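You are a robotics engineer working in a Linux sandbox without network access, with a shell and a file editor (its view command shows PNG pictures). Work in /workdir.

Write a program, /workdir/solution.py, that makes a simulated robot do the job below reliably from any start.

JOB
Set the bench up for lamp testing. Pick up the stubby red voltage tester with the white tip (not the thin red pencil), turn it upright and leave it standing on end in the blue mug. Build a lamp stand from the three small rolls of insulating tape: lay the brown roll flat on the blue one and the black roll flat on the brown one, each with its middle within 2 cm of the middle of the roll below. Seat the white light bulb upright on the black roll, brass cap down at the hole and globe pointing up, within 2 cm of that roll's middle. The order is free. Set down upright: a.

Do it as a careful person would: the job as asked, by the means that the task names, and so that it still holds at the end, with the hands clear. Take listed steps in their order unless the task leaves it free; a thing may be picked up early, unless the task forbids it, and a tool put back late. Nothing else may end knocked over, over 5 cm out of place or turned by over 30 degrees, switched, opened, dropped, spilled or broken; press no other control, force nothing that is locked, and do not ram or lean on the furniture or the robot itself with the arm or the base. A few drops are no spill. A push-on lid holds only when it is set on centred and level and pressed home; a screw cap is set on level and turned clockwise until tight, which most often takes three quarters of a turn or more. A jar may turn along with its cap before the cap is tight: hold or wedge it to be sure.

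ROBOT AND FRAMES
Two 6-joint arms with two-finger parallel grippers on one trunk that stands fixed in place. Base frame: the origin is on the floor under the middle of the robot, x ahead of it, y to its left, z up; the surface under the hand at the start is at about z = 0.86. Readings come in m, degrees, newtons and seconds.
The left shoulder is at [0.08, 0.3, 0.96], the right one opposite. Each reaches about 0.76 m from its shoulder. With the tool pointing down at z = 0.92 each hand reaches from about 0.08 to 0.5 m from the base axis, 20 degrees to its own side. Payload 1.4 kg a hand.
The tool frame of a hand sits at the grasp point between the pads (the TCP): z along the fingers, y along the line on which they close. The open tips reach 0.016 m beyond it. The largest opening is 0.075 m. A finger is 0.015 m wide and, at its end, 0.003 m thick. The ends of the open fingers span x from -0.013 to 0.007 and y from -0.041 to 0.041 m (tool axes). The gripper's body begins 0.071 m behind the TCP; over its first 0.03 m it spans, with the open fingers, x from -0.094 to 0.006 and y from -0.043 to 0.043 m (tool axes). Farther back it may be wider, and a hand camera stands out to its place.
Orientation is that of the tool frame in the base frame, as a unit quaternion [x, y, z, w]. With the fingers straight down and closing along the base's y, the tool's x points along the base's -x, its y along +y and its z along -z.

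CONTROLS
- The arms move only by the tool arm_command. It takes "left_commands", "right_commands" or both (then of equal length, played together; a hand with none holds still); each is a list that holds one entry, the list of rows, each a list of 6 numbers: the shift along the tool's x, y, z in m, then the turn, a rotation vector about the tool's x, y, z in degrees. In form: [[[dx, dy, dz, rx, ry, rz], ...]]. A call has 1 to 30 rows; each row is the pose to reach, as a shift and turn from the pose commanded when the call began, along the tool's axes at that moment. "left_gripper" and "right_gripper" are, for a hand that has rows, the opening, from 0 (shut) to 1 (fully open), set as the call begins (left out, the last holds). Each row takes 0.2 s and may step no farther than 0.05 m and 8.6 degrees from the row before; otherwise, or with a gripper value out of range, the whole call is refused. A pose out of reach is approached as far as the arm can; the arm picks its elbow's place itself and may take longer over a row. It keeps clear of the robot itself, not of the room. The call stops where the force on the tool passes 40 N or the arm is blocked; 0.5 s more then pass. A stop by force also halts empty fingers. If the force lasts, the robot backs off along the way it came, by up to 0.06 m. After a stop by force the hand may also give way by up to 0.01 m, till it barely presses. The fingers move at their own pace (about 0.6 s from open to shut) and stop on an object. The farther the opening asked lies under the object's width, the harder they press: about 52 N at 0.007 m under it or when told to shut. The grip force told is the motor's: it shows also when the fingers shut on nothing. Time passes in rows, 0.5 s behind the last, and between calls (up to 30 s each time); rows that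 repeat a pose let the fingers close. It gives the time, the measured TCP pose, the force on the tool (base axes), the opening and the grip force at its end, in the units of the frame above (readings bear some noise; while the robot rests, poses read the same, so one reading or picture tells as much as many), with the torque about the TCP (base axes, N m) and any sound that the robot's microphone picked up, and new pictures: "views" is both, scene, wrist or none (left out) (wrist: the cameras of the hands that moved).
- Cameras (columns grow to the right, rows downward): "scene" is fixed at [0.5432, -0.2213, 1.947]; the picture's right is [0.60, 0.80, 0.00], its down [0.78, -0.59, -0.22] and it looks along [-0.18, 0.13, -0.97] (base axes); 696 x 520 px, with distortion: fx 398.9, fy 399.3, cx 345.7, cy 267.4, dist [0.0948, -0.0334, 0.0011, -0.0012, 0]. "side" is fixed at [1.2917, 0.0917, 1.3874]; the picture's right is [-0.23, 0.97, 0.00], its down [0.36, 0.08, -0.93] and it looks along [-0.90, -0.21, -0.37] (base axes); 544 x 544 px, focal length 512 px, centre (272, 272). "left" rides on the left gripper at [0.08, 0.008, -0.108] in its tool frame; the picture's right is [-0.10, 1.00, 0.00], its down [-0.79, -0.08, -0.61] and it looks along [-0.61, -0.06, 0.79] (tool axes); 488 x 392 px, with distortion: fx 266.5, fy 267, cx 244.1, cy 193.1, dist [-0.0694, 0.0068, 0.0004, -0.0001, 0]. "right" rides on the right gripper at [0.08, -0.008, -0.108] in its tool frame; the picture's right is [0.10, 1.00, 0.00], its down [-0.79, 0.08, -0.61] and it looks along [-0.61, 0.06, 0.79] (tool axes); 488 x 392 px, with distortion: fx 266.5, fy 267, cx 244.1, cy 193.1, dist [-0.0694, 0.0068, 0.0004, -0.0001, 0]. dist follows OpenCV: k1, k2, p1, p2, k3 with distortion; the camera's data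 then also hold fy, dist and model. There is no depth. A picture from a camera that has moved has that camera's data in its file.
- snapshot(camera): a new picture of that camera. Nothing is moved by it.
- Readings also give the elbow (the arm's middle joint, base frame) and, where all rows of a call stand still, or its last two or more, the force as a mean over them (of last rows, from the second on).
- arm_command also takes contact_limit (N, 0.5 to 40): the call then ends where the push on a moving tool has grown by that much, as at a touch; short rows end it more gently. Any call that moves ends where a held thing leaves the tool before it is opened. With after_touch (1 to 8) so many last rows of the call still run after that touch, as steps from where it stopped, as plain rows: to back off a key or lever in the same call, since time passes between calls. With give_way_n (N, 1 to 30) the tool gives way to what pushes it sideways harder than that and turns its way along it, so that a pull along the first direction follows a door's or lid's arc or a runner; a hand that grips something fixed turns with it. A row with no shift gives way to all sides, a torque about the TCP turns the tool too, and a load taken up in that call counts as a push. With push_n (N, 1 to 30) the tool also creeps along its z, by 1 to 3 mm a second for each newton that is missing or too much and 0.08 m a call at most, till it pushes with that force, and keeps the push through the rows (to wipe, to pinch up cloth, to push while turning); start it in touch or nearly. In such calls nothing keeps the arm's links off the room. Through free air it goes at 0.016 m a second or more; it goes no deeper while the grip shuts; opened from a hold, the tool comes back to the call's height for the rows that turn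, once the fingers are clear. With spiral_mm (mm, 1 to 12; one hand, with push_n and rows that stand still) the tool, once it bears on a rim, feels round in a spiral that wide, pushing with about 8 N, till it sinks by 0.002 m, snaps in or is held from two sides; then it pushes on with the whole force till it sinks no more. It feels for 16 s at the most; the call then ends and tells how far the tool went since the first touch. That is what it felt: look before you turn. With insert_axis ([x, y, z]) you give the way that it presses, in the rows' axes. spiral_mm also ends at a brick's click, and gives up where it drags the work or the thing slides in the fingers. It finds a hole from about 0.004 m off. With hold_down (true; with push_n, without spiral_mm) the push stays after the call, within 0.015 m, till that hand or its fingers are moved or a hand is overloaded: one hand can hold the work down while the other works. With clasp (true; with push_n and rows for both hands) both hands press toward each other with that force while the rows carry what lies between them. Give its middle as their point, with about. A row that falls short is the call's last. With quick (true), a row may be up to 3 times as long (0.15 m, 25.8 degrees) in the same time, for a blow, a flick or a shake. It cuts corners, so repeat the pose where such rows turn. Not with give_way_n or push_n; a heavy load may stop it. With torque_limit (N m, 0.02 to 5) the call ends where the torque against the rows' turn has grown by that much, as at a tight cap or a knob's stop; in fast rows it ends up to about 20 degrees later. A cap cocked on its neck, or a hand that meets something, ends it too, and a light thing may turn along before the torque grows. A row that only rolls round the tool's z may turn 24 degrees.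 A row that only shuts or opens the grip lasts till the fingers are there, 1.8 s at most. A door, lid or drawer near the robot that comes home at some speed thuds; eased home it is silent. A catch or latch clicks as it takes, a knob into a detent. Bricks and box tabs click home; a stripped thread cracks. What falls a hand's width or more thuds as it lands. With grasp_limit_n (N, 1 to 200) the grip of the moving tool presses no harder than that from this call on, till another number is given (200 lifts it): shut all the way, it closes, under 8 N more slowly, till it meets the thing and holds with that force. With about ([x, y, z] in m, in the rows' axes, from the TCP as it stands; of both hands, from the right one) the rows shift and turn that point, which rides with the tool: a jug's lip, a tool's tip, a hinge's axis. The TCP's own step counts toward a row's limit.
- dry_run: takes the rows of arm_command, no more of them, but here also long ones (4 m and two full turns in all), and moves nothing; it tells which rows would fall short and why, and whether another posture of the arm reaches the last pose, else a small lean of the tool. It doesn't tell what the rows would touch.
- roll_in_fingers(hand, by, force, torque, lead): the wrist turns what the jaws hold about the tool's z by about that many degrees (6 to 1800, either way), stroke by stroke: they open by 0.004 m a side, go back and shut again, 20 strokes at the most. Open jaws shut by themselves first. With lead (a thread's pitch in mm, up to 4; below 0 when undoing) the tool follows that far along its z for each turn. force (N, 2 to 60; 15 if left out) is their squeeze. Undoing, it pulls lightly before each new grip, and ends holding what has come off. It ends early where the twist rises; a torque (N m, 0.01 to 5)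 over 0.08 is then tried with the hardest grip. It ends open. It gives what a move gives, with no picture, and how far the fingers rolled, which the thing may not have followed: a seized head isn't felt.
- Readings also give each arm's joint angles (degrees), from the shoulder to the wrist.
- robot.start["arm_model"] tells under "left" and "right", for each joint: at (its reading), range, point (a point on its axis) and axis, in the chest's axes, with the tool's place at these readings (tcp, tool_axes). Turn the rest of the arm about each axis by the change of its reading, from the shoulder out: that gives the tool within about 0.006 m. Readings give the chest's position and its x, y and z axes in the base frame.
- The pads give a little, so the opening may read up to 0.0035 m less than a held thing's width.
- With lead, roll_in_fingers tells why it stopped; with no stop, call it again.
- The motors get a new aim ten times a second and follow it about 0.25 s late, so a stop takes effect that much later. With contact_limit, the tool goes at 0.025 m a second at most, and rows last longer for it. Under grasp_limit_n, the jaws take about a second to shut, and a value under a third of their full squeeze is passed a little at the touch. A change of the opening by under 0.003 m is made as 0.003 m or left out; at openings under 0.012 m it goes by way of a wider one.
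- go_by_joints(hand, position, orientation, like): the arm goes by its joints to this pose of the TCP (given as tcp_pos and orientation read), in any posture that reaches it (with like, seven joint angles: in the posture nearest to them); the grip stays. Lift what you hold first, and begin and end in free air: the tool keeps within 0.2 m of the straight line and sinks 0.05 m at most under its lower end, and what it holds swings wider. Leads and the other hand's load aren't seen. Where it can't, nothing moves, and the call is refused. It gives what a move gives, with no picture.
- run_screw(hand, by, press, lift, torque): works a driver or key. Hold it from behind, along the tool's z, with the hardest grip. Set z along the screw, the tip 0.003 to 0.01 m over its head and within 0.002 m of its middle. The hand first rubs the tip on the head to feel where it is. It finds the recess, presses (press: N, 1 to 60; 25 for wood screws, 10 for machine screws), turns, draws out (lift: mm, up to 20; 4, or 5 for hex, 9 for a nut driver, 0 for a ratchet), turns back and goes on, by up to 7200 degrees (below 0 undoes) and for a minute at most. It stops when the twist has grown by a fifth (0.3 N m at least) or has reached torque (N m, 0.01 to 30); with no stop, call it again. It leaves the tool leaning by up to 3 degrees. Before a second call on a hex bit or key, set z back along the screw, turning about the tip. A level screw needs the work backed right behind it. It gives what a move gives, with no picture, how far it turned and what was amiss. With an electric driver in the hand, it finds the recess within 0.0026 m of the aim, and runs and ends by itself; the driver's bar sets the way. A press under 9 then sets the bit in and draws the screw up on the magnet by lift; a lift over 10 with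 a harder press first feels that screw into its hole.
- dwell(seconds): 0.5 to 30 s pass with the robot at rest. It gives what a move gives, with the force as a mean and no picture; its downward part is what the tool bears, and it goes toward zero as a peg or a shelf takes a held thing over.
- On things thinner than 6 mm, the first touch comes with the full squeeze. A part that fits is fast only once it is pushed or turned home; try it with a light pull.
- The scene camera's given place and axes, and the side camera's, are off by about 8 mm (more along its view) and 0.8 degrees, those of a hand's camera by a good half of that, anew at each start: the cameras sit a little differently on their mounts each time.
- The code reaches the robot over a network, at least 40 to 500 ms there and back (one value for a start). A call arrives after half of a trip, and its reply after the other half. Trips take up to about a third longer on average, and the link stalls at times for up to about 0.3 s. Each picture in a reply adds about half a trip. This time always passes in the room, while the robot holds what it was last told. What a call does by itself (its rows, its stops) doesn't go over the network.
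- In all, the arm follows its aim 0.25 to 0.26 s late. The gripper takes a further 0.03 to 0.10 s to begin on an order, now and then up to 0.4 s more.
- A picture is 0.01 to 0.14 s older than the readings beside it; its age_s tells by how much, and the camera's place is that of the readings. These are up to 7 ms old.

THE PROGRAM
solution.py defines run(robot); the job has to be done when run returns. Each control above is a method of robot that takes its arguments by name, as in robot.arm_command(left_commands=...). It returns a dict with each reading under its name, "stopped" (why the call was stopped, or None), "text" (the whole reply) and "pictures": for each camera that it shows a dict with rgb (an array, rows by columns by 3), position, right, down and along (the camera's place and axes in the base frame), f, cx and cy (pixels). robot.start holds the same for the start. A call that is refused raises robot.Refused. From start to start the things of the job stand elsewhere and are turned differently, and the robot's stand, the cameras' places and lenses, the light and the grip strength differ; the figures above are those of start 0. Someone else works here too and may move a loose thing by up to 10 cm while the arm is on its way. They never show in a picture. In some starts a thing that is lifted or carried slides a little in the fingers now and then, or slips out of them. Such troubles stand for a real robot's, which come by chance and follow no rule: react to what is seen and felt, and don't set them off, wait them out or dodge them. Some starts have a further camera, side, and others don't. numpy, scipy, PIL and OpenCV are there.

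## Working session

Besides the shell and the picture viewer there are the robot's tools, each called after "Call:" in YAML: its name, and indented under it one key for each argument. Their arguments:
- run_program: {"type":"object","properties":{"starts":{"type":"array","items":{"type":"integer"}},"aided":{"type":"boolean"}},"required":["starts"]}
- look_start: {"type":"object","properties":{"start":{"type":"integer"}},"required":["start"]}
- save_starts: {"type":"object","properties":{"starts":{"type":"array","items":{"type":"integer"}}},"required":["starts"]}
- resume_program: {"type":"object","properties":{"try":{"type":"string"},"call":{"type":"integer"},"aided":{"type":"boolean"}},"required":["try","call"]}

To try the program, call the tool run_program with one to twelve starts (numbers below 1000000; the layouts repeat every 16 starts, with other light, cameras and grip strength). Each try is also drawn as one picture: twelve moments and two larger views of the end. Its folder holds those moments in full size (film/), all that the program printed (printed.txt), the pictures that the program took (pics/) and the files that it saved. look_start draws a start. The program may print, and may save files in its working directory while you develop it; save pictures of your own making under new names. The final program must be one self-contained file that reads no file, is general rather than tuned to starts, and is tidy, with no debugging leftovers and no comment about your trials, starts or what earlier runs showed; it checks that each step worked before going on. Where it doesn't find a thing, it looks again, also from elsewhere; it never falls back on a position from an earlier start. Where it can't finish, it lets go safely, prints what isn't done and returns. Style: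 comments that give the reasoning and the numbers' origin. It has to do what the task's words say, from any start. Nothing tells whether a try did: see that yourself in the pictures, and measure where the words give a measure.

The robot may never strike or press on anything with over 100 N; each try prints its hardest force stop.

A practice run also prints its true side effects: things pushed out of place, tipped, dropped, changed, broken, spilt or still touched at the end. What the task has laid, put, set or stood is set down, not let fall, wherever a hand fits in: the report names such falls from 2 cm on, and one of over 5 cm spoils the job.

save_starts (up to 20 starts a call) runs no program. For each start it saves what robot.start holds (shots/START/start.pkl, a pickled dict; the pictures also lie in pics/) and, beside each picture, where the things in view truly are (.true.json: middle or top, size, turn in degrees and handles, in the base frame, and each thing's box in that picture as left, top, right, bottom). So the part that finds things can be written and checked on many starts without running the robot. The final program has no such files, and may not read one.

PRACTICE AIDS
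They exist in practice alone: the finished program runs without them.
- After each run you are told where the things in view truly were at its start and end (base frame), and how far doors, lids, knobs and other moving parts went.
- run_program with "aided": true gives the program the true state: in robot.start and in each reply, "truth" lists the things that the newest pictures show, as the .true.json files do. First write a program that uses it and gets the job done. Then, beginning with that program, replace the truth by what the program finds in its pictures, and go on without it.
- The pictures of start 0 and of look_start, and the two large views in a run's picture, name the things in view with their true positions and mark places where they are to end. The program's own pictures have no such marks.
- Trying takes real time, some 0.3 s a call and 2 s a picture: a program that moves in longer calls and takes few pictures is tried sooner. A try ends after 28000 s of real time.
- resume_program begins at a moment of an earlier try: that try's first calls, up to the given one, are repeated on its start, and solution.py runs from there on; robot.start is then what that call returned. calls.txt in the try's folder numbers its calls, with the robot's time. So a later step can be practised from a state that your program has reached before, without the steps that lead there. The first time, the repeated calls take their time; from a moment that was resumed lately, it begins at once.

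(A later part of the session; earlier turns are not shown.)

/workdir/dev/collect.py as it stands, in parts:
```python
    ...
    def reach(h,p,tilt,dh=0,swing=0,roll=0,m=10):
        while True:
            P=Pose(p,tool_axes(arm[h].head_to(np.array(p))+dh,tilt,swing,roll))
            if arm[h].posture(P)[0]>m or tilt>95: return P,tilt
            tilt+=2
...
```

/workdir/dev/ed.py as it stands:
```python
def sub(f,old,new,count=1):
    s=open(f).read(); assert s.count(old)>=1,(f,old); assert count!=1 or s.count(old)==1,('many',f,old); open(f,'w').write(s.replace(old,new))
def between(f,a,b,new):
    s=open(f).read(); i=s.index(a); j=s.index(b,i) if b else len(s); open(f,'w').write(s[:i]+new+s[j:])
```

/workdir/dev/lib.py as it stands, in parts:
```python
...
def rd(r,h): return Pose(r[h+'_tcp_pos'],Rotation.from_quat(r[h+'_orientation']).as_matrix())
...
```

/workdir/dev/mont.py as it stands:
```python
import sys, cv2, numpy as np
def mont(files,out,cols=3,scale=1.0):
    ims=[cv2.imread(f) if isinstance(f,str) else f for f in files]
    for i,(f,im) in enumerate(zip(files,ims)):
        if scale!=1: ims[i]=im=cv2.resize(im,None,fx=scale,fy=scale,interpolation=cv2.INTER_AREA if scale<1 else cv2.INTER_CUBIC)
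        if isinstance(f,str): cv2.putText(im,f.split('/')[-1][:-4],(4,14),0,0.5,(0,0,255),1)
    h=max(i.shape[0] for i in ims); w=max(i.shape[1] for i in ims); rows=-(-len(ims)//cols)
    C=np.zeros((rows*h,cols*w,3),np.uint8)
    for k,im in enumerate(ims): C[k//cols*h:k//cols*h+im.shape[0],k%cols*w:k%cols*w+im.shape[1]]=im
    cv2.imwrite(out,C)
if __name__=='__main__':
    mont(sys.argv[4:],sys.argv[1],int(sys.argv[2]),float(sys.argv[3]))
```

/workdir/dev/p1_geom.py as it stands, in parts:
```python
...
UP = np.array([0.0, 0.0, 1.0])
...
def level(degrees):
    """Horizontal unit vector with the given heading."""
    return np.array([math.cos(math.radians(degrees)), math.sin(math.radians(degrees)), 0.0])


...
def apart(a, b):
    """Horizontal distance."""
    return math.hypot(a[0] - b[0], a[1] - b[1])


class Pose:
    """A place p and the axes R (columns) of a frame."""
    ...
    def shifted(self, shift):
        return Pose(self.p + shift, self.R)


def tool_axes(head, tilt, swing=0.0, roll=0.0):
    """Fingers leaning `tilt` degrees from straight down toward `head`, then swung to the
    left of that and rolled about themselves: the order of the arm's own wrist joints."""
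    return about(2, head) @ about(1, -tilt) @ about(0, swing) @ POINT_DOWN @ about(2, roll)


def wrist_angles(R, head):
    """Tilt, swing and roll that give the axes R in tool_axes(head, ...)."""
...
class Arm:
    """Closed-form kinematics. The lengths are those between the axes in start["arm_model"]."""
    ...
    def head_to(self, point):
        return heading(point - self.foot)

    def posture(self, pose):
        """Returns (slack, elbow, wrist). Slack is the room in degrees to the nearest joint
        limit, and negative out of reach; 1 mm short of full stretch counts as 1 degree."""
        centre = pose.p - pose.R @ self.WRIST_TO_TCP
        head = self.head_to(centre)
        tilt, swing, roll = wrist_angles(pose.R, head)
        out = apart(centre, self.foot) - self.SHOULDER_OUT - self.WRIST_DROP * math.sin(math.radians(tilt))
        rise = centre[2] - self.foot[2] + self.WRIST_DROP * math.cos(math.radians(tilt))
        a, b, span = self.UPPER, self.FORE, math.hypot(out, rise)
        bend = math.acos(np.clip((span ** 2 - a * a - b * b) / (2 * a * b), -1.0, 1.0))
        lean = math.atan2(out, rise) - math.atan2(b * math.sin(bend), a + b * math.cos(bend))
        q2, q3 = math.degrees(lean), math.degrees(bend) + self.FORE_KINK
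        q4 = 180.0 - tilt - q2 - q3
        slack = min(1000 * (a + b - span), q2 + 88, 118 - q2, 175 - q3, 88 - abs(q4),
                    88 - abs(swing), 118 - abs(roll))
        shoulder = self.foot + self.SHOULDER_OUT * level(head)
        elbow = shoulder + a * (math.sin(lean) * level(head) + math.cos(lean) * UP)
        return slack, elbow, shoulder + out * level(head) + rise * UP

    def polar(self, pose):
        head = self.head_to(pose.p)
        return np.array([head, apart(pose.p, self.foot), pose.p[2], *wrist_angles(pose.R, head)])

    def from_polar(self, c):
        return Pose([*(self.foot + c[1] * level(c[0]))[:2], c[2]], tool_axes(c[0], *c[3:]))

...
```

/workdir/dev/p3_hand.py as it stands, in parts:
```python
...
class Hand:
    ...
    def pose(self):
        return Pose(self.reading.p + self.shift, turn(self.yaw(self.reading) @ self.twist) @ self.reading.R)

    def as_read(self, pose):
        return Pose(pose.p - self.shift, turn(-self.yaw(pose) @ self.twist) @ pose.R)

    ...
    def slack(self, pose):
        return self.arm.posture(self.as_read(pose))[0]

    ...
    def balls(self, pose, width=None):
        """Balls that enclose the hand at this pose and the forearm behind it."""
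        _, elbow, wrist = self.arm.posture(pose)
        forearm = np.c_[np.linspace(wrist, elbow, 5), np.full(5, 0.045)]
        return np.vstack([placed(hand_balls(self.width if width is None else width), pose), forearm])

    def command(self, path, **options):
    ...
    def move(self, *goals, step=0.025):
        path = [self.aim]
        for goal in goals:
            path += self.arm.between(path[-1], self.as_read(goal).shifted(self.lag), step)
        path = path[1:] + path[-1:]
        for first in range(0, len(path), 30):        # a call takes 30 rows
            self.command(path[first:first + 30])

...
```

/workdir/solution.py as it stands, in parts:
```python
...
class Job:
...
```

View /workdir/runs/006_start9/dbg0.jpg

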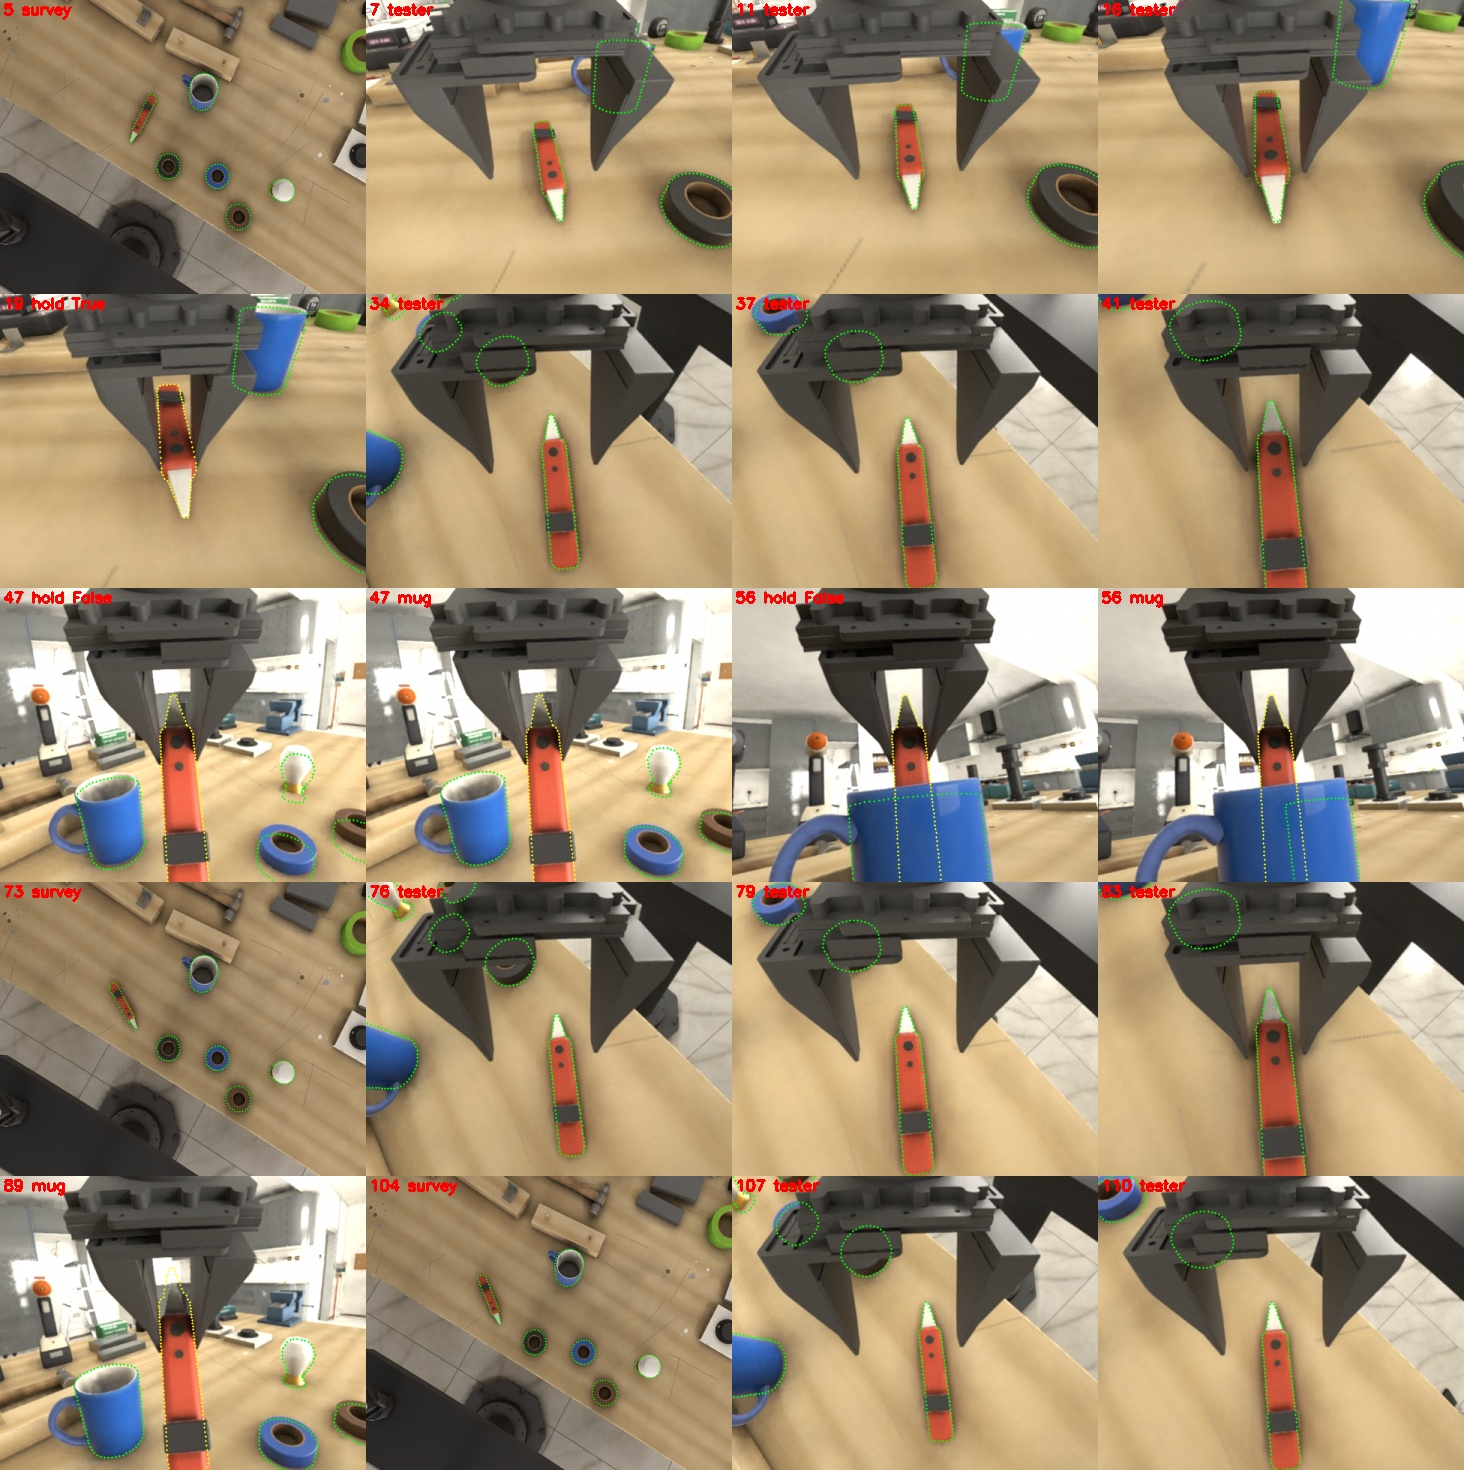

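```bash
cd /workdir/runs/006_start9 && awk -F'[][ ]' '$2>=45 && $2<=56' log.txt | cut -c1-200; echo; cd ../006_start3; awk -F'[][ ]' '$2>=5 && $2<=110' log.txt | cut -c1-190
```

```text
[45 90] survey 0.14 ['blu', 'bro', 'bla', 'mug', 'bul'] 
[46 96]       TRUTH voltage [0.502, 0.01, 1.008] yaw -38.0 tilt 53 [0.943, 1.074]
[46 96]   travel left [ 511.6    6.8 1047.3] [37.7 -3.8  1.2] miss [ 2.1 -0.4  1. ]
[47 96] hold tester False pad in thing [  3.2  -0.3 101.3] lean 74.8 side -0.3 w 23.4
[47 96] look mug moved 1.9 at [646.1  14.8 860. ] rel [ 21.9  91.7 202.4] shift [  1.5  11.1 -12.4] twist [ 0.4  3.5 -1. ] scores  mug:0.83 blu:0.97 bla:0.00
[48 101]       TRUTH voltage [0.658, 0.002, 1.019] yaw -40.0 tilt 80 [0.943, 1.095]
[48 101]   travel left [ 650.5   12.6 1077.3] [67.7 -3.8  1.2] miss [-0.1  1.5 20.5]
[50 104]       TRUTH voltage [0.658, 0.004, 1.061] yaw -45.0 tilt 83 [0.985, 1.137]
[51 106]       TRUTH voltage [0.659, 0.003, 1.021] yaw -40.0 tilt 81 [0.945, 1.097]
[51 106]   settle calls 3 miss [-0.3  0.3 18.5] rot [-1.4 -1.8  0.1] lag [ 0.6  1.1 -2. ] F [7.7, -3.1, 3.0]
[52 106] survey 0.14 ['blu', 'bro', 'bla', 'bul']  WIDE-mug:0.39
[53 110]       TRUTH voltage [0.66, 0.005, 0.943] yaw -42.0 tilt 82 [0.867, 1.019]
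[55 114]       TRUTH voltage [0.659, 0.005, 0.953] yaw -41.0 tilt 81 [0.877, 1.029]
[55 114]   settle calls 3 miss [ 0.3 -0.5 -0.2] rot [-1.1 -1.4  0.2] lag [ 0.6  1.1 18. ] F [-0.6, -0.5, -2.3]
[56 115] hold tester False pad in thing [  3.2  -0.3 101.3] lean 74.8 side -0.3 w 23.4
[56 115] look mug moved 135.6 at [730.5 -91.3 844.2] rel [ 84.4 -50.2 170.7] shift [  1.5  11.1 -12.4] twist [ 0.6  3.5 -1. ] scores  mug:0.39 WIDE-mug:0.50 blu:0.00 bro:0.00 bla:0.00

[5 11] survey None ['blu', 'bro', 'bla', 'mug', 'bul', 'tes']  WIDE-blu:0.85 WIDE-bro:0.96 WIDE-bla:0.90 WIDE-mug:0.70 WIDE-bul:0.94 WIDE-tes:0.76 blu[ 586.7 -174.4  860. ] bro[ 562.1 -371.6
[5 11] mounts (array([ 2. ,  1.8, -0.9]), 0.78) (array([ 2.3, -1.3, -1.2]), 0.7)
[5 11] ===== tester
[5 11] plan right tester None
[5 11] plan left tester ('cost 8.1', array([19.9, -1.9,  5.3]), 'stop', (array([510. , 242.9, 870. ]), -80))
[6 22]       TRUTH voltage [0.577, 0.277, 0.87] yaw -2.0 tilt 0 [0.86, 0.88]
[6 22]   travel left [516.1 247.3 936.3] [19.9 -2.   5.6] miss [-0.9 -0.1  5.9]
[7 23] look tester moved 41.6 at [504.6 276.4 870. ] rel [32.8 26.3 43.3] shift [ 0.   0.  -8.8] twist [-0.7  1.3  0. ] scores  tes:0.68 bla:0.00
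[7 23] plan left tester ('cost 9.5', array([20. ,  0. , -0.1]), 'stop', (array([539. , 352.7, 870. ]), -60))
[8 30]   travel left [574.9 272.9 906.3] [20.   0.  -0.1] miss [-0.4  0.8 -7. ]
[9 32]   settle calls 1 miss [-0.4  0.8 -6.9] rot [0.1 0.6 0.5] lag [0. 0. 0.] F [-1.0, -0.6, 1.0]
[10 32] look tester moved 0.8 at [505.  276.8 870. ] rel [80.6  3.5 18.3] shift [-1.5 -2.9 -6.6] twist [-0.7  1.5 -0. ] scores  tes:0.71 bla:0.00
[12 35]   settle calls 2 miss [ 0.5  0.3 -1.2] rot [0.1 0.2 0.3] lag [0.1 1.4 0. ] F [0.9, 0.3, 1.2]
[13 36] look tester moved 0.1 at [504.9 276.7 870. ] rel [78.9  0.1 11. ] shift [-1.1 -3.  -6.8] twist [-0.8  1.7 -0. ] scores  tes:0.68 bla:0.00
[14 38]   grip 0.04 -> 40.1 N 0.2 F [-0.7, -0.8, -0.2]
[17 42]   settle calls 3 miss [-0.5  0.   0.9] rot [0.2 0.5 0.3] lag [ 0.1  1.4 -6.4] F [1.6, -0.1, 1.2]
[18 43] look tester moved 0.3 at [505.2 277.  870. ] rel [ 95.5  -0.3 -25.2] shift [-2.9 -2.7 -6.1] twist [-0.8  1.9 -0. ] scores  tes:0.57 bla:0.00 mug:0.16
[19 45]   grip 0.0 -> 23.5 N 41.0 F [5.0, -0.1, 2.4]
[20 47]       TRUTH voltage [0.576, 0.278, 0.881] yaw -2.0 tilt 1 [0.869, 0.893]
[21 48] hold tester True pad in thing [  5.6  -0.3 100.7] lean 109.0 side 0.8 w 23.5
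[22 48] survey 0.14 ['blu', 'bro', 'bla', 'mug', 'bul'] 
[23 52]       TRUTH voltage [0.535, 0.357, 0.877] yaw -59.0 tilt 3 [0.863, 0.89]
[23 52]   travel left [550.4 333.5 900.6] [  8.4 -17.1  63.4] miss [ 2.  -0.2 15.6]
[24 54]       TRUTH voltage [0.535, 0.358, 0.877] yaw -59.0 tilt 3 [0.863, 0.89]
[25 56]       TRUTH voltage [0.539, 0.358, 0.901] yaw -59.0 tilt 3 [0.887, 0.915]
[25 56]   settle calls 2 miss [-1.4 -1.  -8.3] rot [-0.1  0.2 -0.5] lag [1.5 2.2 9.1] F [-5.0, -1.1, -1.4]
[26 57] hold tester True pad in thing [  5.5  -0.1 101.3] lean 105.6 side 0.3 w 23.1
[27 58]       TRUTH voltage [0.539, 0.363, 0.895] yaw -59.0 tilt 1 [0.885, 0.905]
[28 60]       TRUTH voltage [0.534, 0.36, 0.873] yaw -59.0 tilt 3 [0.861, 0.884]
[29 62]       TRUTH voltage [0.538, 0.36, 0.893] yaw -59.0 tilt 1 [0.883, 0.903]
[29 62]   settle calls 3 miss [-0.7 -1.  -9.1] rot [ 0.5  0.2 -0. ] lag [0.4 1.6 9. ] F [-1.7, 0.7, -1.1]
[31 65]   settle calls 2 miss [ 0.3 -1.4 -0.6] rot [ 0.3 -0.4 -0. ] lag [-0.6  1.   1.3] F [10.1, 1.2, 2.3]
[32 66]   grip 0.048100000000000004 -> 48.3 N 0.1 F [5.3, 0.1, 0.8]
[33 68] ===== tester
[33 68] plan left tester ('cost 4.5', array([ 4.5,  2.2, 63.4]), 'stop', None)
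[34 70]   grip 0.075 -> 75.1 N 0.0 F [-1.1, -1.3, -1.8]
[35 72]   travel left [501.1 384.8 940. ] [ 4.6  2.  66.2] miss [-0.3 -2.   3.7]
[36 73] look tester moved 1.4 at [501.2 418.5 870. ] rel [30.3 13.5 67.8] shift [-1.  -6.  -5.6] twist [-1.1  2.  -0. ] scores  tes:0.70 WIDE-tes:0.70
[36 73] plan left tester ('cost 4.3', array([ 4.5,  2.2, 63.7]), 'stop', None)
[37 76]   travel left [535.8 352.2 910. ] [ 4.6  2.  66.4] miss [-0.3 -1.4 -5.9]
[38 77]   settle calls 1 miss [-0.4 -1.4 -5.9] rot [ 0.3  0.7 -0.6] lag [-0.6  1.   1.3] F [-6.8, 0.8, -1.1]
[39 78] look tester moved 0.5 at [501.5 418.1 870. ] rel [71.7 -1.8 46.4] shift [-2.  -4.2 -4.4] twist [-1.1  1.9 -0. ] scores  tes:0.73
[40 80]   grip 0.04000000000000001 -> 39.8 N 0.1 F [-7.5, 0.7, -0.9]
[44 87]   settle calls 4 miss [-1.3  0.3 -0.1] rot [0.2 0.5 0.2] lag [ 0.7 -1.2 -3.6] F [-8.5, 0.7, -0.7]
[45 88] look tester moved 0.2 at [501.5 417.9 870. ] rel [101.9  -2.2  10.9] shift [-2.2 -3.2 -3.5] twist [-1.   1.7 -0. ] scores  tes:0.55 WIDE-tes:0.55
[46 91]   grip 0.0 -> 23.8 N 40.0 F [-3.9, 0.0, 0.0]
[47 94]       TRUTH voltage [0.539, 0.362, 0.87] yaw -60.0 tilt 0 [0.86, 0.88]
[47 94] STOPPED stopped in row 5 (left hand): the held thing left the tool; the commanded pose is now the measured one | time: 93.9
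left_gripper_force: 42.6
[47 94] RECOVER <run_path>.Trouble: the tester slipped out of the fingers
[48 96]   grip 0.075 -> 74.8 N 0.0 F [-5.0, 0.9, -0.9]
[50 104]   travel left [ 186.9  571.8 1020. ] [15.  0. -0.] miss [-1.7 -0.9  1.6]
[51 104] survey None ['blu', 'bro', 'bla', 'mug', 'bul', 'tes']  WIDE-tes:0.75 blu[ 586.7 -174.4  860. ] bro[ 562.1 -371.6  860. ] bla[486.5 -37.9 860. ] mug[716.9 -25.3 860. ] bul[ 700.4 -3
[51 104] ===== tester
[51 104] plan left tester ('cost 4.6', array([ 4.6,  1.9, 67.7]), 'stop', None)
[52 112]   travel left [503.7 412.2 940. ] [ 4.7  1.7 70.5] miss [ 0.3 -1.2 -6.2]
[53 113] look tester moved 22.6 at [503.7 425.  870. ] rel [ 9.8 -0.5 74.7] shift [-2.2 -3.2 -5.1] twist [-1.1  1.7 -0. ] scores  tes:0.73
[53 113] plan left tester ('cost 4.5', array([ 4.5,  2.1, 65.3]), 'stop', None)
[54 115]   travel left [537.1 358.1 910. ] [ 4.6  1.9 68.1] miss [-1.5 -0.2 -3.5]
[56 117]   settle calls 2 miss [-1.3  0.1 -2.9] rot [0.1 0.4 0.1] lag [-1.2 -0.7  0. ] F [2.6, 0.6, 2.1]
[57 118] look tester moved 0.8 at [504.  424.3 870. ] rel [71.7 -2.4 42.9] shift [-3.7 -0.2 -4.6] twist [-1.   1.7 -0. ] scores  tes:0.71
[58 121]   grip 0.04 -> 39.8 N 0.0 F [-4.6, -0.8, -1.6]
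[63 128]   settle calls 5 miss [-1.4  0.6 -3.4] rot [0.3 0.7 0.3] lag [ 0.1  0.1 -1.1] F [-8.2, 0.5, -0.9]
[64 129] look tester moved 0.2 at [503.9 424.1 870. ] rel [102.1  -3.1  13.9] shift [-3.7  1.  -3.7] twist [-0.9  1.5 -0. ] scores  tes:0.57 WIDE-tes:0.57
[66 133]   settle calls 2 miss [-0.8  0.2  0.6] rot [0.2 0.3 0.5] lag [-1.3 -0.7 -3.8] F [2.3, 0.6, 1.5]
[67 134] look tester moved 0.1 at [504.1 424.1 870. ] rel [102.1  -1.4   9.4] shift [-4.1  1.3 -3.9] twist [-0.9  1.4 -0. ] scores  tes:0.54 WIDE-tes:0.54
[68 137]   grip 0.0 -> 23.8 N 40.8 F [4.7, -1.1, 1.5]
[69 138]       TRUTH voltage [0.54, 0.361, 0.896] yaw -60.0 tilt 2 [0.885, 0.908]
[70 139] hold tester True pad in thing [ 5.7  0.2 96.7] lean 92.4 side -0.4 w 23.8
[71 139] survey 0.14 ['blu', 'bro', 'bla', 'mug', 'bul'] 
[72 145]       TRUTH voltage [0.615, 0.139, 0.991] yaw -18.0 tilt 53 [0.924, 1.057]
[72 145]   travel left [ 619.6  129.1 1041.2] [55.4 -3.6 -0.1] miss [-1.1 -2.  11.6]
[73 146]       TRUTH voltage [0.615, 0.138, 0.991] yaw -18.0 tilt 53 [0.924, 1.057]
[73 146] hold tester True pad in thing [ 2.2  0.  98.8] lean 89.2 side -0.3 w 23.8
[73 146] look mug moved 16.5 at [716.6 -41.8 876.6] rel [  37.5 -126.1  212.5] shift [-4.1  1.3 -3.9] twist [-0.8  1.7 -0. ] scores  mug:0.81 bla:0.00
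[74 150]       TRUTH voltage [0.732, -0.031, 1.036] yaw -84.0 tilt 90 [0.961, 1.111]
[74 150]   travel left [ 721.9  -43.7 1089.8] [91.1  7.4 -1.3] miss [ 4.4 -9.6 -2.5]
[75 151]       TRUTH voltage [0.732, -0.031, 1.027] yaw -56.0 tilt 89 [0.951, 1.102]
[76 152]       TRUTH voltage [0.733, -0.032, 1.023] yaw -54.0 tilt 88 [0.947, 1.098]
[77 153]       TRUTH voltage [0.732, -0.033, 1.02] yaw -49.0 tilt 88 [0.944, 1.095]
[77 153]   settle calls 3 miss [ 3.8 -6.8 15.8] rot [-2.8 -4.6  0.3] lag [0. 0. 0.] F [0.5, 0.2, -3.7]
[78 153] survey 0.14 ['blu', 'bro', 'bla', 'bul']  WIDE-mug:0.41
[79 156]       TRUTH voltage [0.739, -0.039, 0.983] yaw -44.0 tilt 87 [0.908, 1.059]
[80 159]       TRUTH voltage [0.74, -0.042, 0.951] yaw -38.0 tilt 86 [0.875, 1.027]
[81 160]       TRUTH voltage [0.738, -0.042, 0.945] yaw -37.0 tilt 85 [0.869, 1.021]
[81 160]   settle calls 3 miss [0.2 0.3 5.7] rot [ 0.3  1.  -0.2] lag [ -2.2   2.2 -18. ] F [10.1, -5.6, -0.9]
[82 161] hold tester False pad in thing [ 2.2  0.  98.8] lean 89.2 side -0.3 w 23.5
[82 161] look mug moved None at [716.6 -41.8 876.6] rel [120.1   0.9   8.6] shift [-4.1  1.3 -3.9] twist [-0.8  1.7 -0. ] scores  mug:0.00 WIDE-mug:0.26
[83 161] survey 0.14 ['blu', 'bro', 'bla', 'bul']  WIDE-mug:0.18
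[84 163]       TRUTH voltage [0.74, -0.042, 0.943] yaw -38.0 tilt 86 [0.867, 1.019]
[84 163]   settle calls 1 miss [-0.7  1.3 -1.5] rot [ 0.7  1.7 -0.3] lag [ -2.2   2.2 -18. ] F [8.5, -5.0, -0.1]
[85 164]       TRUTH voltage [0.743, -0.044, 0.942] yaw -46.0 tilt 88 [0.867, 1.018]
[85 164]       TRUTH mug [0.716, -0.052, 0.908] yaw -109.0 tilt 1 [0.859, 0.956]
[87 167]   settle calls 3 miss [ -0.5   1.  -14.4] rot [ 1.8  3.6 -0.4] lag [ -4.9   3.2 -18. ] F [8.6, -5.0, -0.3]
[88 168]       TRUTH voltage [0.74, -0.042, 0.942] yaw -27.0 tilt 90 [0.867, 1.017]
[88 168]   grip 0.0485 -> 48.3 N 0.1 F [5.7, -4.1, 0.0]
[91 182]   travel left [ 186.9  571.8 1020. ] [15.  0. -0.] miss [ 0.3  2.5 18.8]
[92 182] survey None ['blu', 'bro', 'bla', 'mug', 'bul', 'tes']  WIDE-mug:0.58 WIDE-tes:0.00 blu[ 586.7 -174.4  860. ] bro[ 562.1 -371.6  860. ] bla[486.5 -37.9 860. ] mug[716.6 -41.8 876.6]
[92 182] ===== brown roll
[92 182] plan right brown roll ('cost 0.7', array([30. , -1. ,  1.7]), 'stop', None)
[93 190]   travel right [ 528.1 -365.6  936.4] [30.  -1.   1.8] miss [-1.7  1.  -6.4]
[94 191] look brown roll moved 1.4 at [ 562.8 -372.7  860. ] rel [10.  -8.  96.8] shift [-7.1 11.1  4.6] twist [-0.3 -1.4 -2. ] scores  bro:0.98 blu:0.83 bla:0.00 bul:0.89
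[94 191] plan right brown roll ('cost 0.7', array([29.9, -1.9,  3.3]), 'stop', None)
[95 193]   travel right [ 529.1 -365.6  906.4] [29.9 -2.   3.5] miss [ 0.7 -0.2 -2.1]
[96 194]   settle calls 1 miss [ 0.7  0.1 -1.9] rot [0.3 0.3 0.2] lag [0. 0. 0.] F [-3.3, 0.7, 0.1]
[97 195] look brown roll moved 0.5 at [ 563.  -373.2  860. ] rel [-7.2 -0.8 59.8] shift [-7.8 12.2  4.3] twist [-0.3 -1.3 -2. ] scores  bro:0.64 blu:0.49 bla:0.00 bul:0.84
[102 202]   settle calls 5 miss [-1.3 -0.1  1.1] rot [ 0.3 -0.2  0.2] lag [-0.6  0.1 -4.3] F [2.0, 0.3, 1.6]
[103 203] look brown roll moved 0.3 at [ 563.3 -373.4  860. ] rel [ 5.6 -0.7 20.5] shift [-10.   13.2   6.2] twist [-0.6 -4.  -2. ] scores  bro:0.48 blu:0.00 bla:0.00 bul:0.63
[104 205]       TRUTH roll of [0.568, -0.382, 0.87] yaw -125.0 tilt 0 [0.86, 0.879]
[104 205]   grip 0.0 -> 67.0 N 23.0 F [0.8, 0.0, 0.5]
[105 207]       TRUTH roll of [0.563, -0.381, 0.881] yaw -125.0 tilt 2 [0.871, 0.892]
[106 208] hold brown roll True pad in thing [ 0.2 -0.1 15.1] lean 34.5 side -0.3 w 67.0
[107 208] survey 0.14 ['blu', 'bla', 'bul']  WIDE-mug:0.56
[108 212]       TRUTH roll of [0.591, -0.19, 0.939] yaw -103.0 tilt 1 [0.929, 0.95]
[108 212]   travel right [ 582.  -175.3  947.9] [34.4 -2.2  2.7] miss [-0.   3.7 -1. ]
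[109 213] hold brown roll True pad in thing [ 2.  -0.3 12.7] lean 30.4 side -0.2 w 67.0
[109 213] look blue roll moved 0.9 at [ 585.8 -174.7  860. ] rel [44.2  4.9 74.2] shift [-9.1 12.9  3.6] twist [-0.7 -3.  -2.2] scores  blu:0.97 bla:0.00 mug:0.54 bul:0.82
[110 214]       TRUTH roll of [0.591, -0.189, 0.911] yaw -103.0 tilt 2 [0.9, 0.922]
[110 214]   travel right [ 583.1 -175.1  915.8] [30.4 -1.9  2.9] miss [ 0.5  3.5 -2.3]
```

```bash
cd /workdir/dev && cat probe2.py lib.py; ls ../runs/005_start4 ../runs/003_start3; head -5 ../runs/006_start9/calls.txt | cut -c1-400; python -c "
import pickle
s=pickle.load(open('../shots/0/start.pkl','rb'))
import pprint; pprint.pprint(s['arm_model']['left'])"
```

```text
def run(robot):
    np.set_printoptions(precision=1,suppress=True,linewidth=200)
    job=Job(robot); out=[]
    h=job.hands[0]; lifted=h.pose.shifted(0.07*UP); h.move(lifted)
    def seq(base,axis,steps,per_row,hold=1):
        res=[]; tot=0
        for d in steps:
            n=max(1,math.ceil(abs(d)/per_row)); a=h.aim
            h.command([a.shifted(axis*0.001*d*(i+1)/n) for i in range(n)]+[a.shifted(axis*0.001*d)]*hold)
            res.append(f'{d:+d}:{1000*(h.reading.p-h.aim.p)@axis:+.1f}')
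        return ' '.join(res)
    for r,t in ((0.40,25),(0.56,40)):
        base=h.arm.from_polar([-15,r,0.97,t,0,0]); h.move(base)
        for per in (15,8,4,2,1):
            out.append(f'r{r} z per{per} '+seq(base,UP,[-28,-3,-3,3,3,6,-6,-9,9,28,3,-3],per))
        for per in (8,2):
            out.append(f'r{r} x per{per} '+seq(base,level(-15),[-28,-3,3,3,-6,9,22,3,-3],per))
            out.append(f'r{r} y per{per} '+seq(base,level(75),[-28,-2,2,2,2,-4,6,22,2,-2],per))
    for t in (30,55,70,85):
        base=h.arm.from_polar([-15,0.6 if t>40 else 0.5,0.875+max(0,0.11*math.sin(math.radians(t))-0.113*math.cos(math.radians(t)))+0.025,t,0,0])
        h.move(base.shifted(0.05*UP),base); res=[]
        for k in range(9):
            try: rep=h.command([h.aim.shifted(-0.003*UP*i) for i in (1,2,2)])
            except Trouble as e: res.append(str(e)); break
            res.append(f"{1000*h.aim.p[2]:.0f}:{1000*h.reading.p[2]:.1f}/{h.arm.polar(h.reading)[3]:.1f}/F{rep['right_wrist_force'][2]:.0f}")
        out.append(f'tilt {t} '+' '.join(res)); h.move(base.shifted(0.05*UP))
    print('\n'.join(out))
import glob,pickle,json,sys,os,time
_src=''.join(open(f).read() for f in sorted(glob.glob('/workdir/dev/p[0-9]_*.py')))
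exec(compile(_src,'joined','exec'))
from mont import mont
np.set_printoptions(precision=1,suppress=True,linewidth=170)
def draw(im,picture,shape,pose,k=1,col=(0,255,0)):
    for c,P,uv,n in outline(picture,shape.parts,pose,4):
        for q in uv: cv2.circle(im,(int(round((q[0]+.5)*k-.5)),int(round((q[1]+.5)*k-.5))),0 if k<2 else 1,col,-1)
    if shape.core is not None:
        for q in picture.project(pose.apply(shape.core)): cv2.circle(im,(int(round((q[0]+.5)*k-.5)),int(round((q[1]+.5)*k-.5))),0 if k<2 else 1,(0,0,255),-1)
def crop(picture,shape,pose,size=200,label='',ext=0.065):
    c=picture.project(middle(shape,pose)); h=max(ext,shape.height*0.6)*picture.pixels_per_metre(middle(shape,pose)); k=size/2/h
    M=np.array([[k,0,size/2-k*c[0]],[0,k,size/2-k*c[1]]])
    im=cv2.warpAffine(np.ascontiguousarray(picture.data['rgb'][:,:,::-1]),M,(size,size),flags=cv2.INTER_CUBIC)
    pts=[uv for _,_,uv,_ in outline(picture,shape.parts,pose,6/k)]
    if shape.core is not None: pts.append(picture.project(pose.apply(shape.core)))
    for q in np.vstack(pts)@M[:,:2].T+M[:,2]:
        if 0<=q[0]<size-1 and 0<=q[1]<size-1: im[int(round(q[1])),int(round(q[0]))]=(0,255,0)
    cv2.putText(im,label,(2,12),0,0.42,(0,0,255),1)
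    return im
def rd(r,h): return Pose(r[h+'_tcp_pos'],Rotation.from_quat(r[h+'_orientation']).as_matrix())
def truths(T):
    out={}; rolls=['brown roll','blue roll','black roll']
    for t in T:
        n=t['name']
        if n.startswith('roll') and rolls: out[rolls.pop(0)]=t
        elif n=='voltage pen': out['tester']=t
        elif n=='mug': out['mug']=t
        elif n.startswith('lamp'): out['bulb']=t
    return out
def true_pose(n,t):
    c=np.array(t['centre'])
    if n=='tester': return lying(SHAPES[n],c[0],c[1],t['yaw'])
    if n=='mug': c=c-0.019*level(t['yaw'])
    return standing(c[0],c[1],t['foot_top_z'][0])
../runs/003_start3:
calls.txt
film
film.png
log.pkl
pics
printed.txt
solution.py

../runs/005_start4:
calls.txt
film
film.png
pics
printed.txt
solution.py
1 4.8 s arm_command
2 5.7 s arm_command
3 10.6 s arm_command
4 11.5 s arm_command
5 11.9 s snapshot
{'at': [-0.25, 26.6, 0.0, 93.01, 60.02, 90.4, -0.27],
 'axis': [[0.0, 0.0, -1.0],
          [-0.0044, 1.0, 0.0],
          [0.0, 0.0, 0.0],
          [-0.0044, 1.0, 0.0],
          [-0.0044, 1.0, 0.0],
          [1.0, 0.0044, 0.0064],
          [-0.0063, -0.0069, 1.0]],
 'point': [[0.06, 0.3, -0.0409],
           [0.08, 0.3001, 0.0],
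           [0.08, 0.3001, 0.0],
           [0.1982, 0.3006, 0.236],
           [0.4409, 0.3017, 0.1671],
           [0.4808, 0.3019, 0.0934],
           [0.4416, 0.3019, 0.0578]],
 'range': [[-148.0, 173.0],
           [-88.0, 118.0],
           [0.0, 0.0],
           [2.0, 175.0],
           [-88.0, 88.0],
           [2.0, 178.0],
           [-118.0, 118.0]],
 'slides': [False, False, False, False, False, False, False],
 'tcp': [0.3984, 0.3029, -0.0734],
 'tool_axes': [[-1.0, 0.0004, -0.0063],
               [0.0003, 1.0, 0.0069],
               [0.0063, 0.0069, -1.0]]}
```

```bash
cd /workdir/dev && cat ed.py && python - <<'EOF'
from ed import *
between('p1_geom.py','    def posture(self, pose):','    def polar(self, pose):','''    def joints(self, pose):
        """The six joint angles for a pose: heading, shoulder, elbow, and the wrist's pitch, swing
        and roll. Also how many metres the arm is short of full stretch."""
        centre = pose.p - pose.R @ self.WRIST_TO_TCP
        head = self.head_to(centre)
        tilt, swing, roll = wrist_angles(pose.R, head)
        out = apart(centre, self.foot) - self.SHOULDER_OUT - self.WRIST_DROP * math.sin(math.radians(tilt))
        rise = centre[2] - self.foot[2] + self.WRIST_DROP * math.cos(math.radians(tilt))
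        a, b, span = self.UPPER, self.FORE, math.hypot(out, rise)
        bend = math.acos(np.clip((span ** 2 - a * a - b * b) / (2 * a * b), -1.0, 1.0))
        shoulder = math.degrees(math.atan2(out, rise) - math.atan2(b * math.sin(bend), a + b * math.cos(bend)))
        elbow = math.degrees(bend) + self.FORE_KINK
        return np.array([head, shoulder, elbow, 180.0 - tilt - shoulder - elbow, swing, roll]), a + b - span

    def links(self, q):
        """The elbow's place, the wrist's place and the tool's pose at these joint angles."""
        def link(length, from_up):
            return length * (math.sin(math.radians(from_up)) * level(q[0]) + math.cos(math.radians(from_up)) * UP)

        elbow = self.foot + link(self.SHOULDER_OUT, 90) + link(self.UPPER, q[1])
        wrist = elbow + link(self.FORE, q[1] + q[2] - self.FORE_KINK)
        R = tool_axes(q[0], 180.0 - q[1:4].sum(), q[4], q[5])
        return elbow, wrist, Pose(wrist + link(self.WRIST_DROP, q[1:4].sum()) + R @ self.WRIST_TO_TCP, R)

    def slack(self, pose):
        """The room in degrees to the nearest joint limit, negative out of reach. Two millimetres
        short of full stretch count as one degree."""
        q, spare = self.joints(pose)
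        return min(500 * spare, q[1] + 88, 118 - q[1], 175 - q[2], 88 - abs(q[3]), 88 - abs(q[4]), 118 - abs(q[5]))

''')
sub('p3_hand.py','return self.arm.posture(self.as_read(pose))[0]','return self.arm.slack(self.as_read(pose))')
sub('p3_hand.py','_, elbow, wrist = self.arm.posture(pose)','elbow, wrist, _ = self.arm.links(self.arm.joints(pose)[0])')
EOF
cat > probe3.py <<'EOF'
def run(robot):
    import pickle
    job=Job(robot); rng=np.random.default_rng(1); log=[]
    for h in job.hands: h.move(h.pose.shifted(0.10*UP))
    h=job.hands[0]
    def go(q,n,hold,tag):
        q0=h.arm.joints(h.aim)[0]
        path=[h.arm.links(q0+(q-q0)*(i+1)/n)[2] for i in range(n)]; path+=path[-1:]*hold
        rep=h.command(path)
        log.append(dict(tag=tag,q0=q0,q=q,n=n,hold=hold,meas=h.arm.joints(h.reading)[0],raw=rep['right_joint angles'],aim=h.aim.p,p=h.reading.p,F=rep['right_wrist_force'],t=rep['time']))
    for k,(r,t,z) in enumerate(((0.42,25,1.03),(0.62,60,1.08),(0.68,80,1.09))):
        base=h.arm.from_polar([-5,r,z,t,0,0]); h.move(base); qb=h.arm.joints(base)[0]; q=qb.copy(); go(q,1,1,(k,'start'))
        for i in range(36):
            size=rng.choice([0.3,0.6,1.2,2.5,4]); d=size*rng.normal(size=6)*[0.6,0.6,1,1,1,1]
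            qn=qb+np.clip(q+d-qb,-np.array([4,3,4,5,6,6]),np.array([4,2,3,3,6,6]))
            n=max(int(np.ceil(np.abs(qn-q).max()/rng.choice([0.4,1.0,2.0]))),1)
            go(qn,min(n,20),1,(k,'rand')); q=qn
    pickle.dump(log,open('log.pkl','wb'))
EOF
cat p[0-9]_*.py probe3.py > ../solution.py; python - <<'EOF'
import sys; sys.path.insert(0,'/workdir/dev')
from lib import *
s=pickle.load(open('/workdir/shots/0/start.pkl','rb')); a=Arm(s,'right')
for c in ([-5,0.42,1.03,25,10,20],[-5,0.62,1.08,60,0,0],[-5,0.68,1.09,80,0,0]):
    p=a.from_polar(c); q,sp=a.joints(p); b=a.links(q)[2]; print(q,sp,np.abs(b.p-p.p).max(),np.abs(b.R-p.R).max())
print(a.joints(rd(s,'right'))[0],s['right_joint angles'])
EOF
```

```text
def sub(f,old,new,count=1):
    s=open(f).read(); assert s.count(old)>=1,(f,old); assert count!=1 or s.count(old)==1,('many',f,old); open(f,'w').write(s.replace(old,new))
def between(f,a,b,new):
    s=open(f).read(); i=s.index(a); j=s.index(b,i) if b else len(s); open(f,'w').write(s[:i]+new+s[j:])
[-11.4  21.3  69.9  65.   12.6  14.1] 0.06059258296939446 5.551115123125783e-17 1.6653345369377348e-16
[-5.  41.5 43.7 34.8 -0.   0. ] 0.017523158944462547 1.1102230246251565e-16 5.551115123125783e-17
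[-5.  42.9 56.   1.1  0.  -0. ] 0.034576821743882435 5.551115123125783e-17 5.551115123125783e-17
[-0.3 26.6 93.3 59.7  0.5 -0.3] [-0.3, 26.7, 0.0, 93.3, 59.8, 89.6, -0.3]
```

Call:
run_program:
  starts: [9,3]
  aided: true

```text
start 9: the program ran to its end; ended at 195 s after 116 calls; force stops 0; side effects: none; picture: runs/007_start9/film.png
truly, at the start (base frame, m): voltage pen middle [0.503, 0.137, 0.87], turned -177.0 degrees; mug middle [0.65, 0.029, 0.907], turned 85.0 degrees; roll of insulating tape middle [0.409, -0.245, 0.869], turned -8.0 degrees; roll of insulating tape middle [0.475, -0.138, 0.869], turned -172.0 degrees; roll of insulating tape middle [0.426, 0.001, 0.869], turned 10.0 degrees; lamp marked a middle [0.53, -0.311, 0.906], turned 106.0 degrees; voltage pen power switch middle [0.538, 0.139, 0.884], turned to -7.0 degrees (shut -7.0, open 7.0); right rail screw middle [0.741, 0.27, 0.903], slid to 0.0 (shut 0.0, open 0.016); carcass rail middle [0.75, 0.35, 0.878], turned -93.0 degrees; right rail bracket middle [0.754, 0.27, 0.903], turned to -0.0 degrees (shut 0.0, open 90.0); left dowel middle [0.744, 0.14, 0.906], slid to 0.0 (shut 0.0, open 0.012); left rail bracket middle [0.762, 0.429, 0.903], turned to -0.0 degrees (shut 0.0, open 90.0); dowelled rail middle [0.75, 0.07, 0.878], turned -85.0 degrees
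truly, at the end (base frame, m): voltage pen middle [0.503, 0.137, 0.87], turned -177.0 degrees; mug middle [0.65, 0.029, 0.907], turned 85.0 degrees; roll of insulating tape middle [0.409, -0.245, 0.869], turned -8.0 degrees; roll of insulating tape middle [0.475, -0.138, 0.869], turned -172.0 degrees; roll of insulating tape middle [0.426, 0.001, 0.869], turned 10.0 degrees; lamp marked a middle [0.53, -0.311, 0.906], turned 106.0 degrees; voltage pen power switch middle [0.538, 0.139, 0.884], turned to -7.0 degrees (shut -7.0, open 7.0); front leg plate middle [0.73, -0.47, 0.877], turned -90.0 degrees; back leg plate middle [0.87, -0.47, 0.877], turned -82.0 degrees; right rail screw middle [0.741, 0.27, 0.903], slid to 0.0 (shut 0.0, open 0.016); right rail bracket middle [0.754, 0.27, 0.903], turned to -0.0 degrees (shut 0.0, open 90.0); carcass rail middle [0.75, 0.35, 0.878], turned -93.0 degrees; roll of masking tape middle [0.99, -0.34, 0.878], turned -90.0 degrees; left dowel middle [0.744, 0.14, 0.906], slid to 0.0 (shut 0.0, open 0.012); left rail bracket middle [0.762, 0.429, 0.903], turned to -0.0 degrees (shut 0.0, open 90.0); cornice length middle [0.946, -0.14, 0.871], turned -88.0 degrees
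truly, parts that move: voltage pen power switch turns from -7 (shut) to 7 (open) degrees: -7 at the start, -7 to -7 on the way, -7 at the end; right rail screw slides from 0 (shut) to 16 (open) mm: 0 at the start, 0 to 0 on the way, 0 at the end; right rail bracket turns from 0 (shut) to 90 (open) degrees: -0 at the start, -0 to -0 on the way, -0 at the end; left dowel slides from 0 (shut) to 12 (open) mm: 0 at the start, 0 to 0 on the way, 0 at the end; left rail bracket turns from 0 (shut) to 90 (open) degrees: -0 at the start, -0 to -0 on the way, -0 at the end; right dowel slides from 0 (shut) to 12 (open) mm: 0 at the start, 0 to 0 on the way, 0 at the end

start 3: the program ran to its end; ended at 196 s after 116 calls; force stops 0; side effects: none; picture: runs/007_start3/film.png
truly, at the start (base frame, m): voltage pen middle [0.548, 0.223, 0.87], turned -12.0 degrees; mug middle [0.713, -0.052, 0.907], turned -105.0 degrees; roll of insulating tape middle [0.567, -0.383, 0.869], turned -125.0 degrees; roll of insulating tape middle [0.59, -0.186, 0.869], turned -82.0 degrees; roll of insulating tape middle [0.487, -0.05, 0.869], turned -131.0 degrees; lamp marked a middle [0.706, -0.37, 0.906], turned -133.0 degrees; voltage pen power switch middle [0.513, 0.23, 0.884], turned to -7.0 degrees (shut -7.0, open 7.0)
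truly, at the end (base frame, m): voltage pen middle [0.548, 0.223, 0.87], turned -12.0 degrees; mug middle [0.713, -0.052, 0.907], turned -105.0 degrees; roll of insulating tape middle [0.567, -0.383, 0.869], turned -125.0 degrees; roll of insulating tape middle [0.59, -0.186, 0.869], turned -82.0 degrees; roll of insulating tape middle [0.487, -0.05, 0.869], turned -131.0 degrees; lamp marked a middle [0.706, -0.37, 0.906], turned -133.0 degrees; voltage pen power switch middle [0.513, 0.23, 0.884], turned to -7.0 degrees (shut -7.0, open 7.0); front leg plate middle [0.83, -0.57, 0.877], turned -90.0 degrees; right dowel middle [0.856, -0.1, 0.906], slid to 0.0 (shut 0.0, open 0.012)
truly, parts that move: voltage pen power switch turns from -7 (shut) to 7 (open) degrees: -7 at the start, -7 to -7 on the way, -7 at the end; right dowel slides from 0 (shut) to 12 (open) mm: 0 at the start, 0 to 0 on the way, 0 at the end
```

```bash
cd /workdir/dev && cat > t_joint.py <<'EOF'
import pickle,numpy as np,cv2
W,H=240,200
ims=[]
for run in ('007_start9','007_start3'):
    L=pickle.load(open(f'../runs/{run}/log.pkl','rb'))
    for k in range(3):
        row=[]
        for j in range(6):
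            im=np.full((H,W,3),255,np.uint8)
            cv2.line(im,(0,H//2),(W,H//2),(200,200,200)); cv2.line(im,(W//2,0),(W//2,H),(200,200,200))
            for e in (-2,-1,1,2): cv2.line(im,(0,int(H/2-e*35)),(W,int(H/2-e*35)),(235,235,235))
            for a,b in zip(L,L[1:]):
                if b['tag']==(k,'rand'):
                    x=b['q'][j]-a['meas'][j]; y=b['q'][j]-b['meas'][j]
                    sp=abs(b['q'][j]-b['q0'][j])/b['n']
                    cv2.circle(im,(int(W/2+x*18),int(H/2-y*35)),2,(255,0,0) if sp<0.4 else (0,140,0) if sp<1 else (0,0,255),-1)
            cv2.putText(im,f'{run[4:]} k{k} j{j}',(3,12),0,0.4,(0,0,0)); cv2.rectangle(im,(0,0),(W-1,H-1),(0,0,0)); row.append(im)
        ims.append(np.hstack(row))
cv2.imwrite('../v/joint.png',np.vstack(ims))
EOF
python t_joint.py
```

```text
(no output)
```

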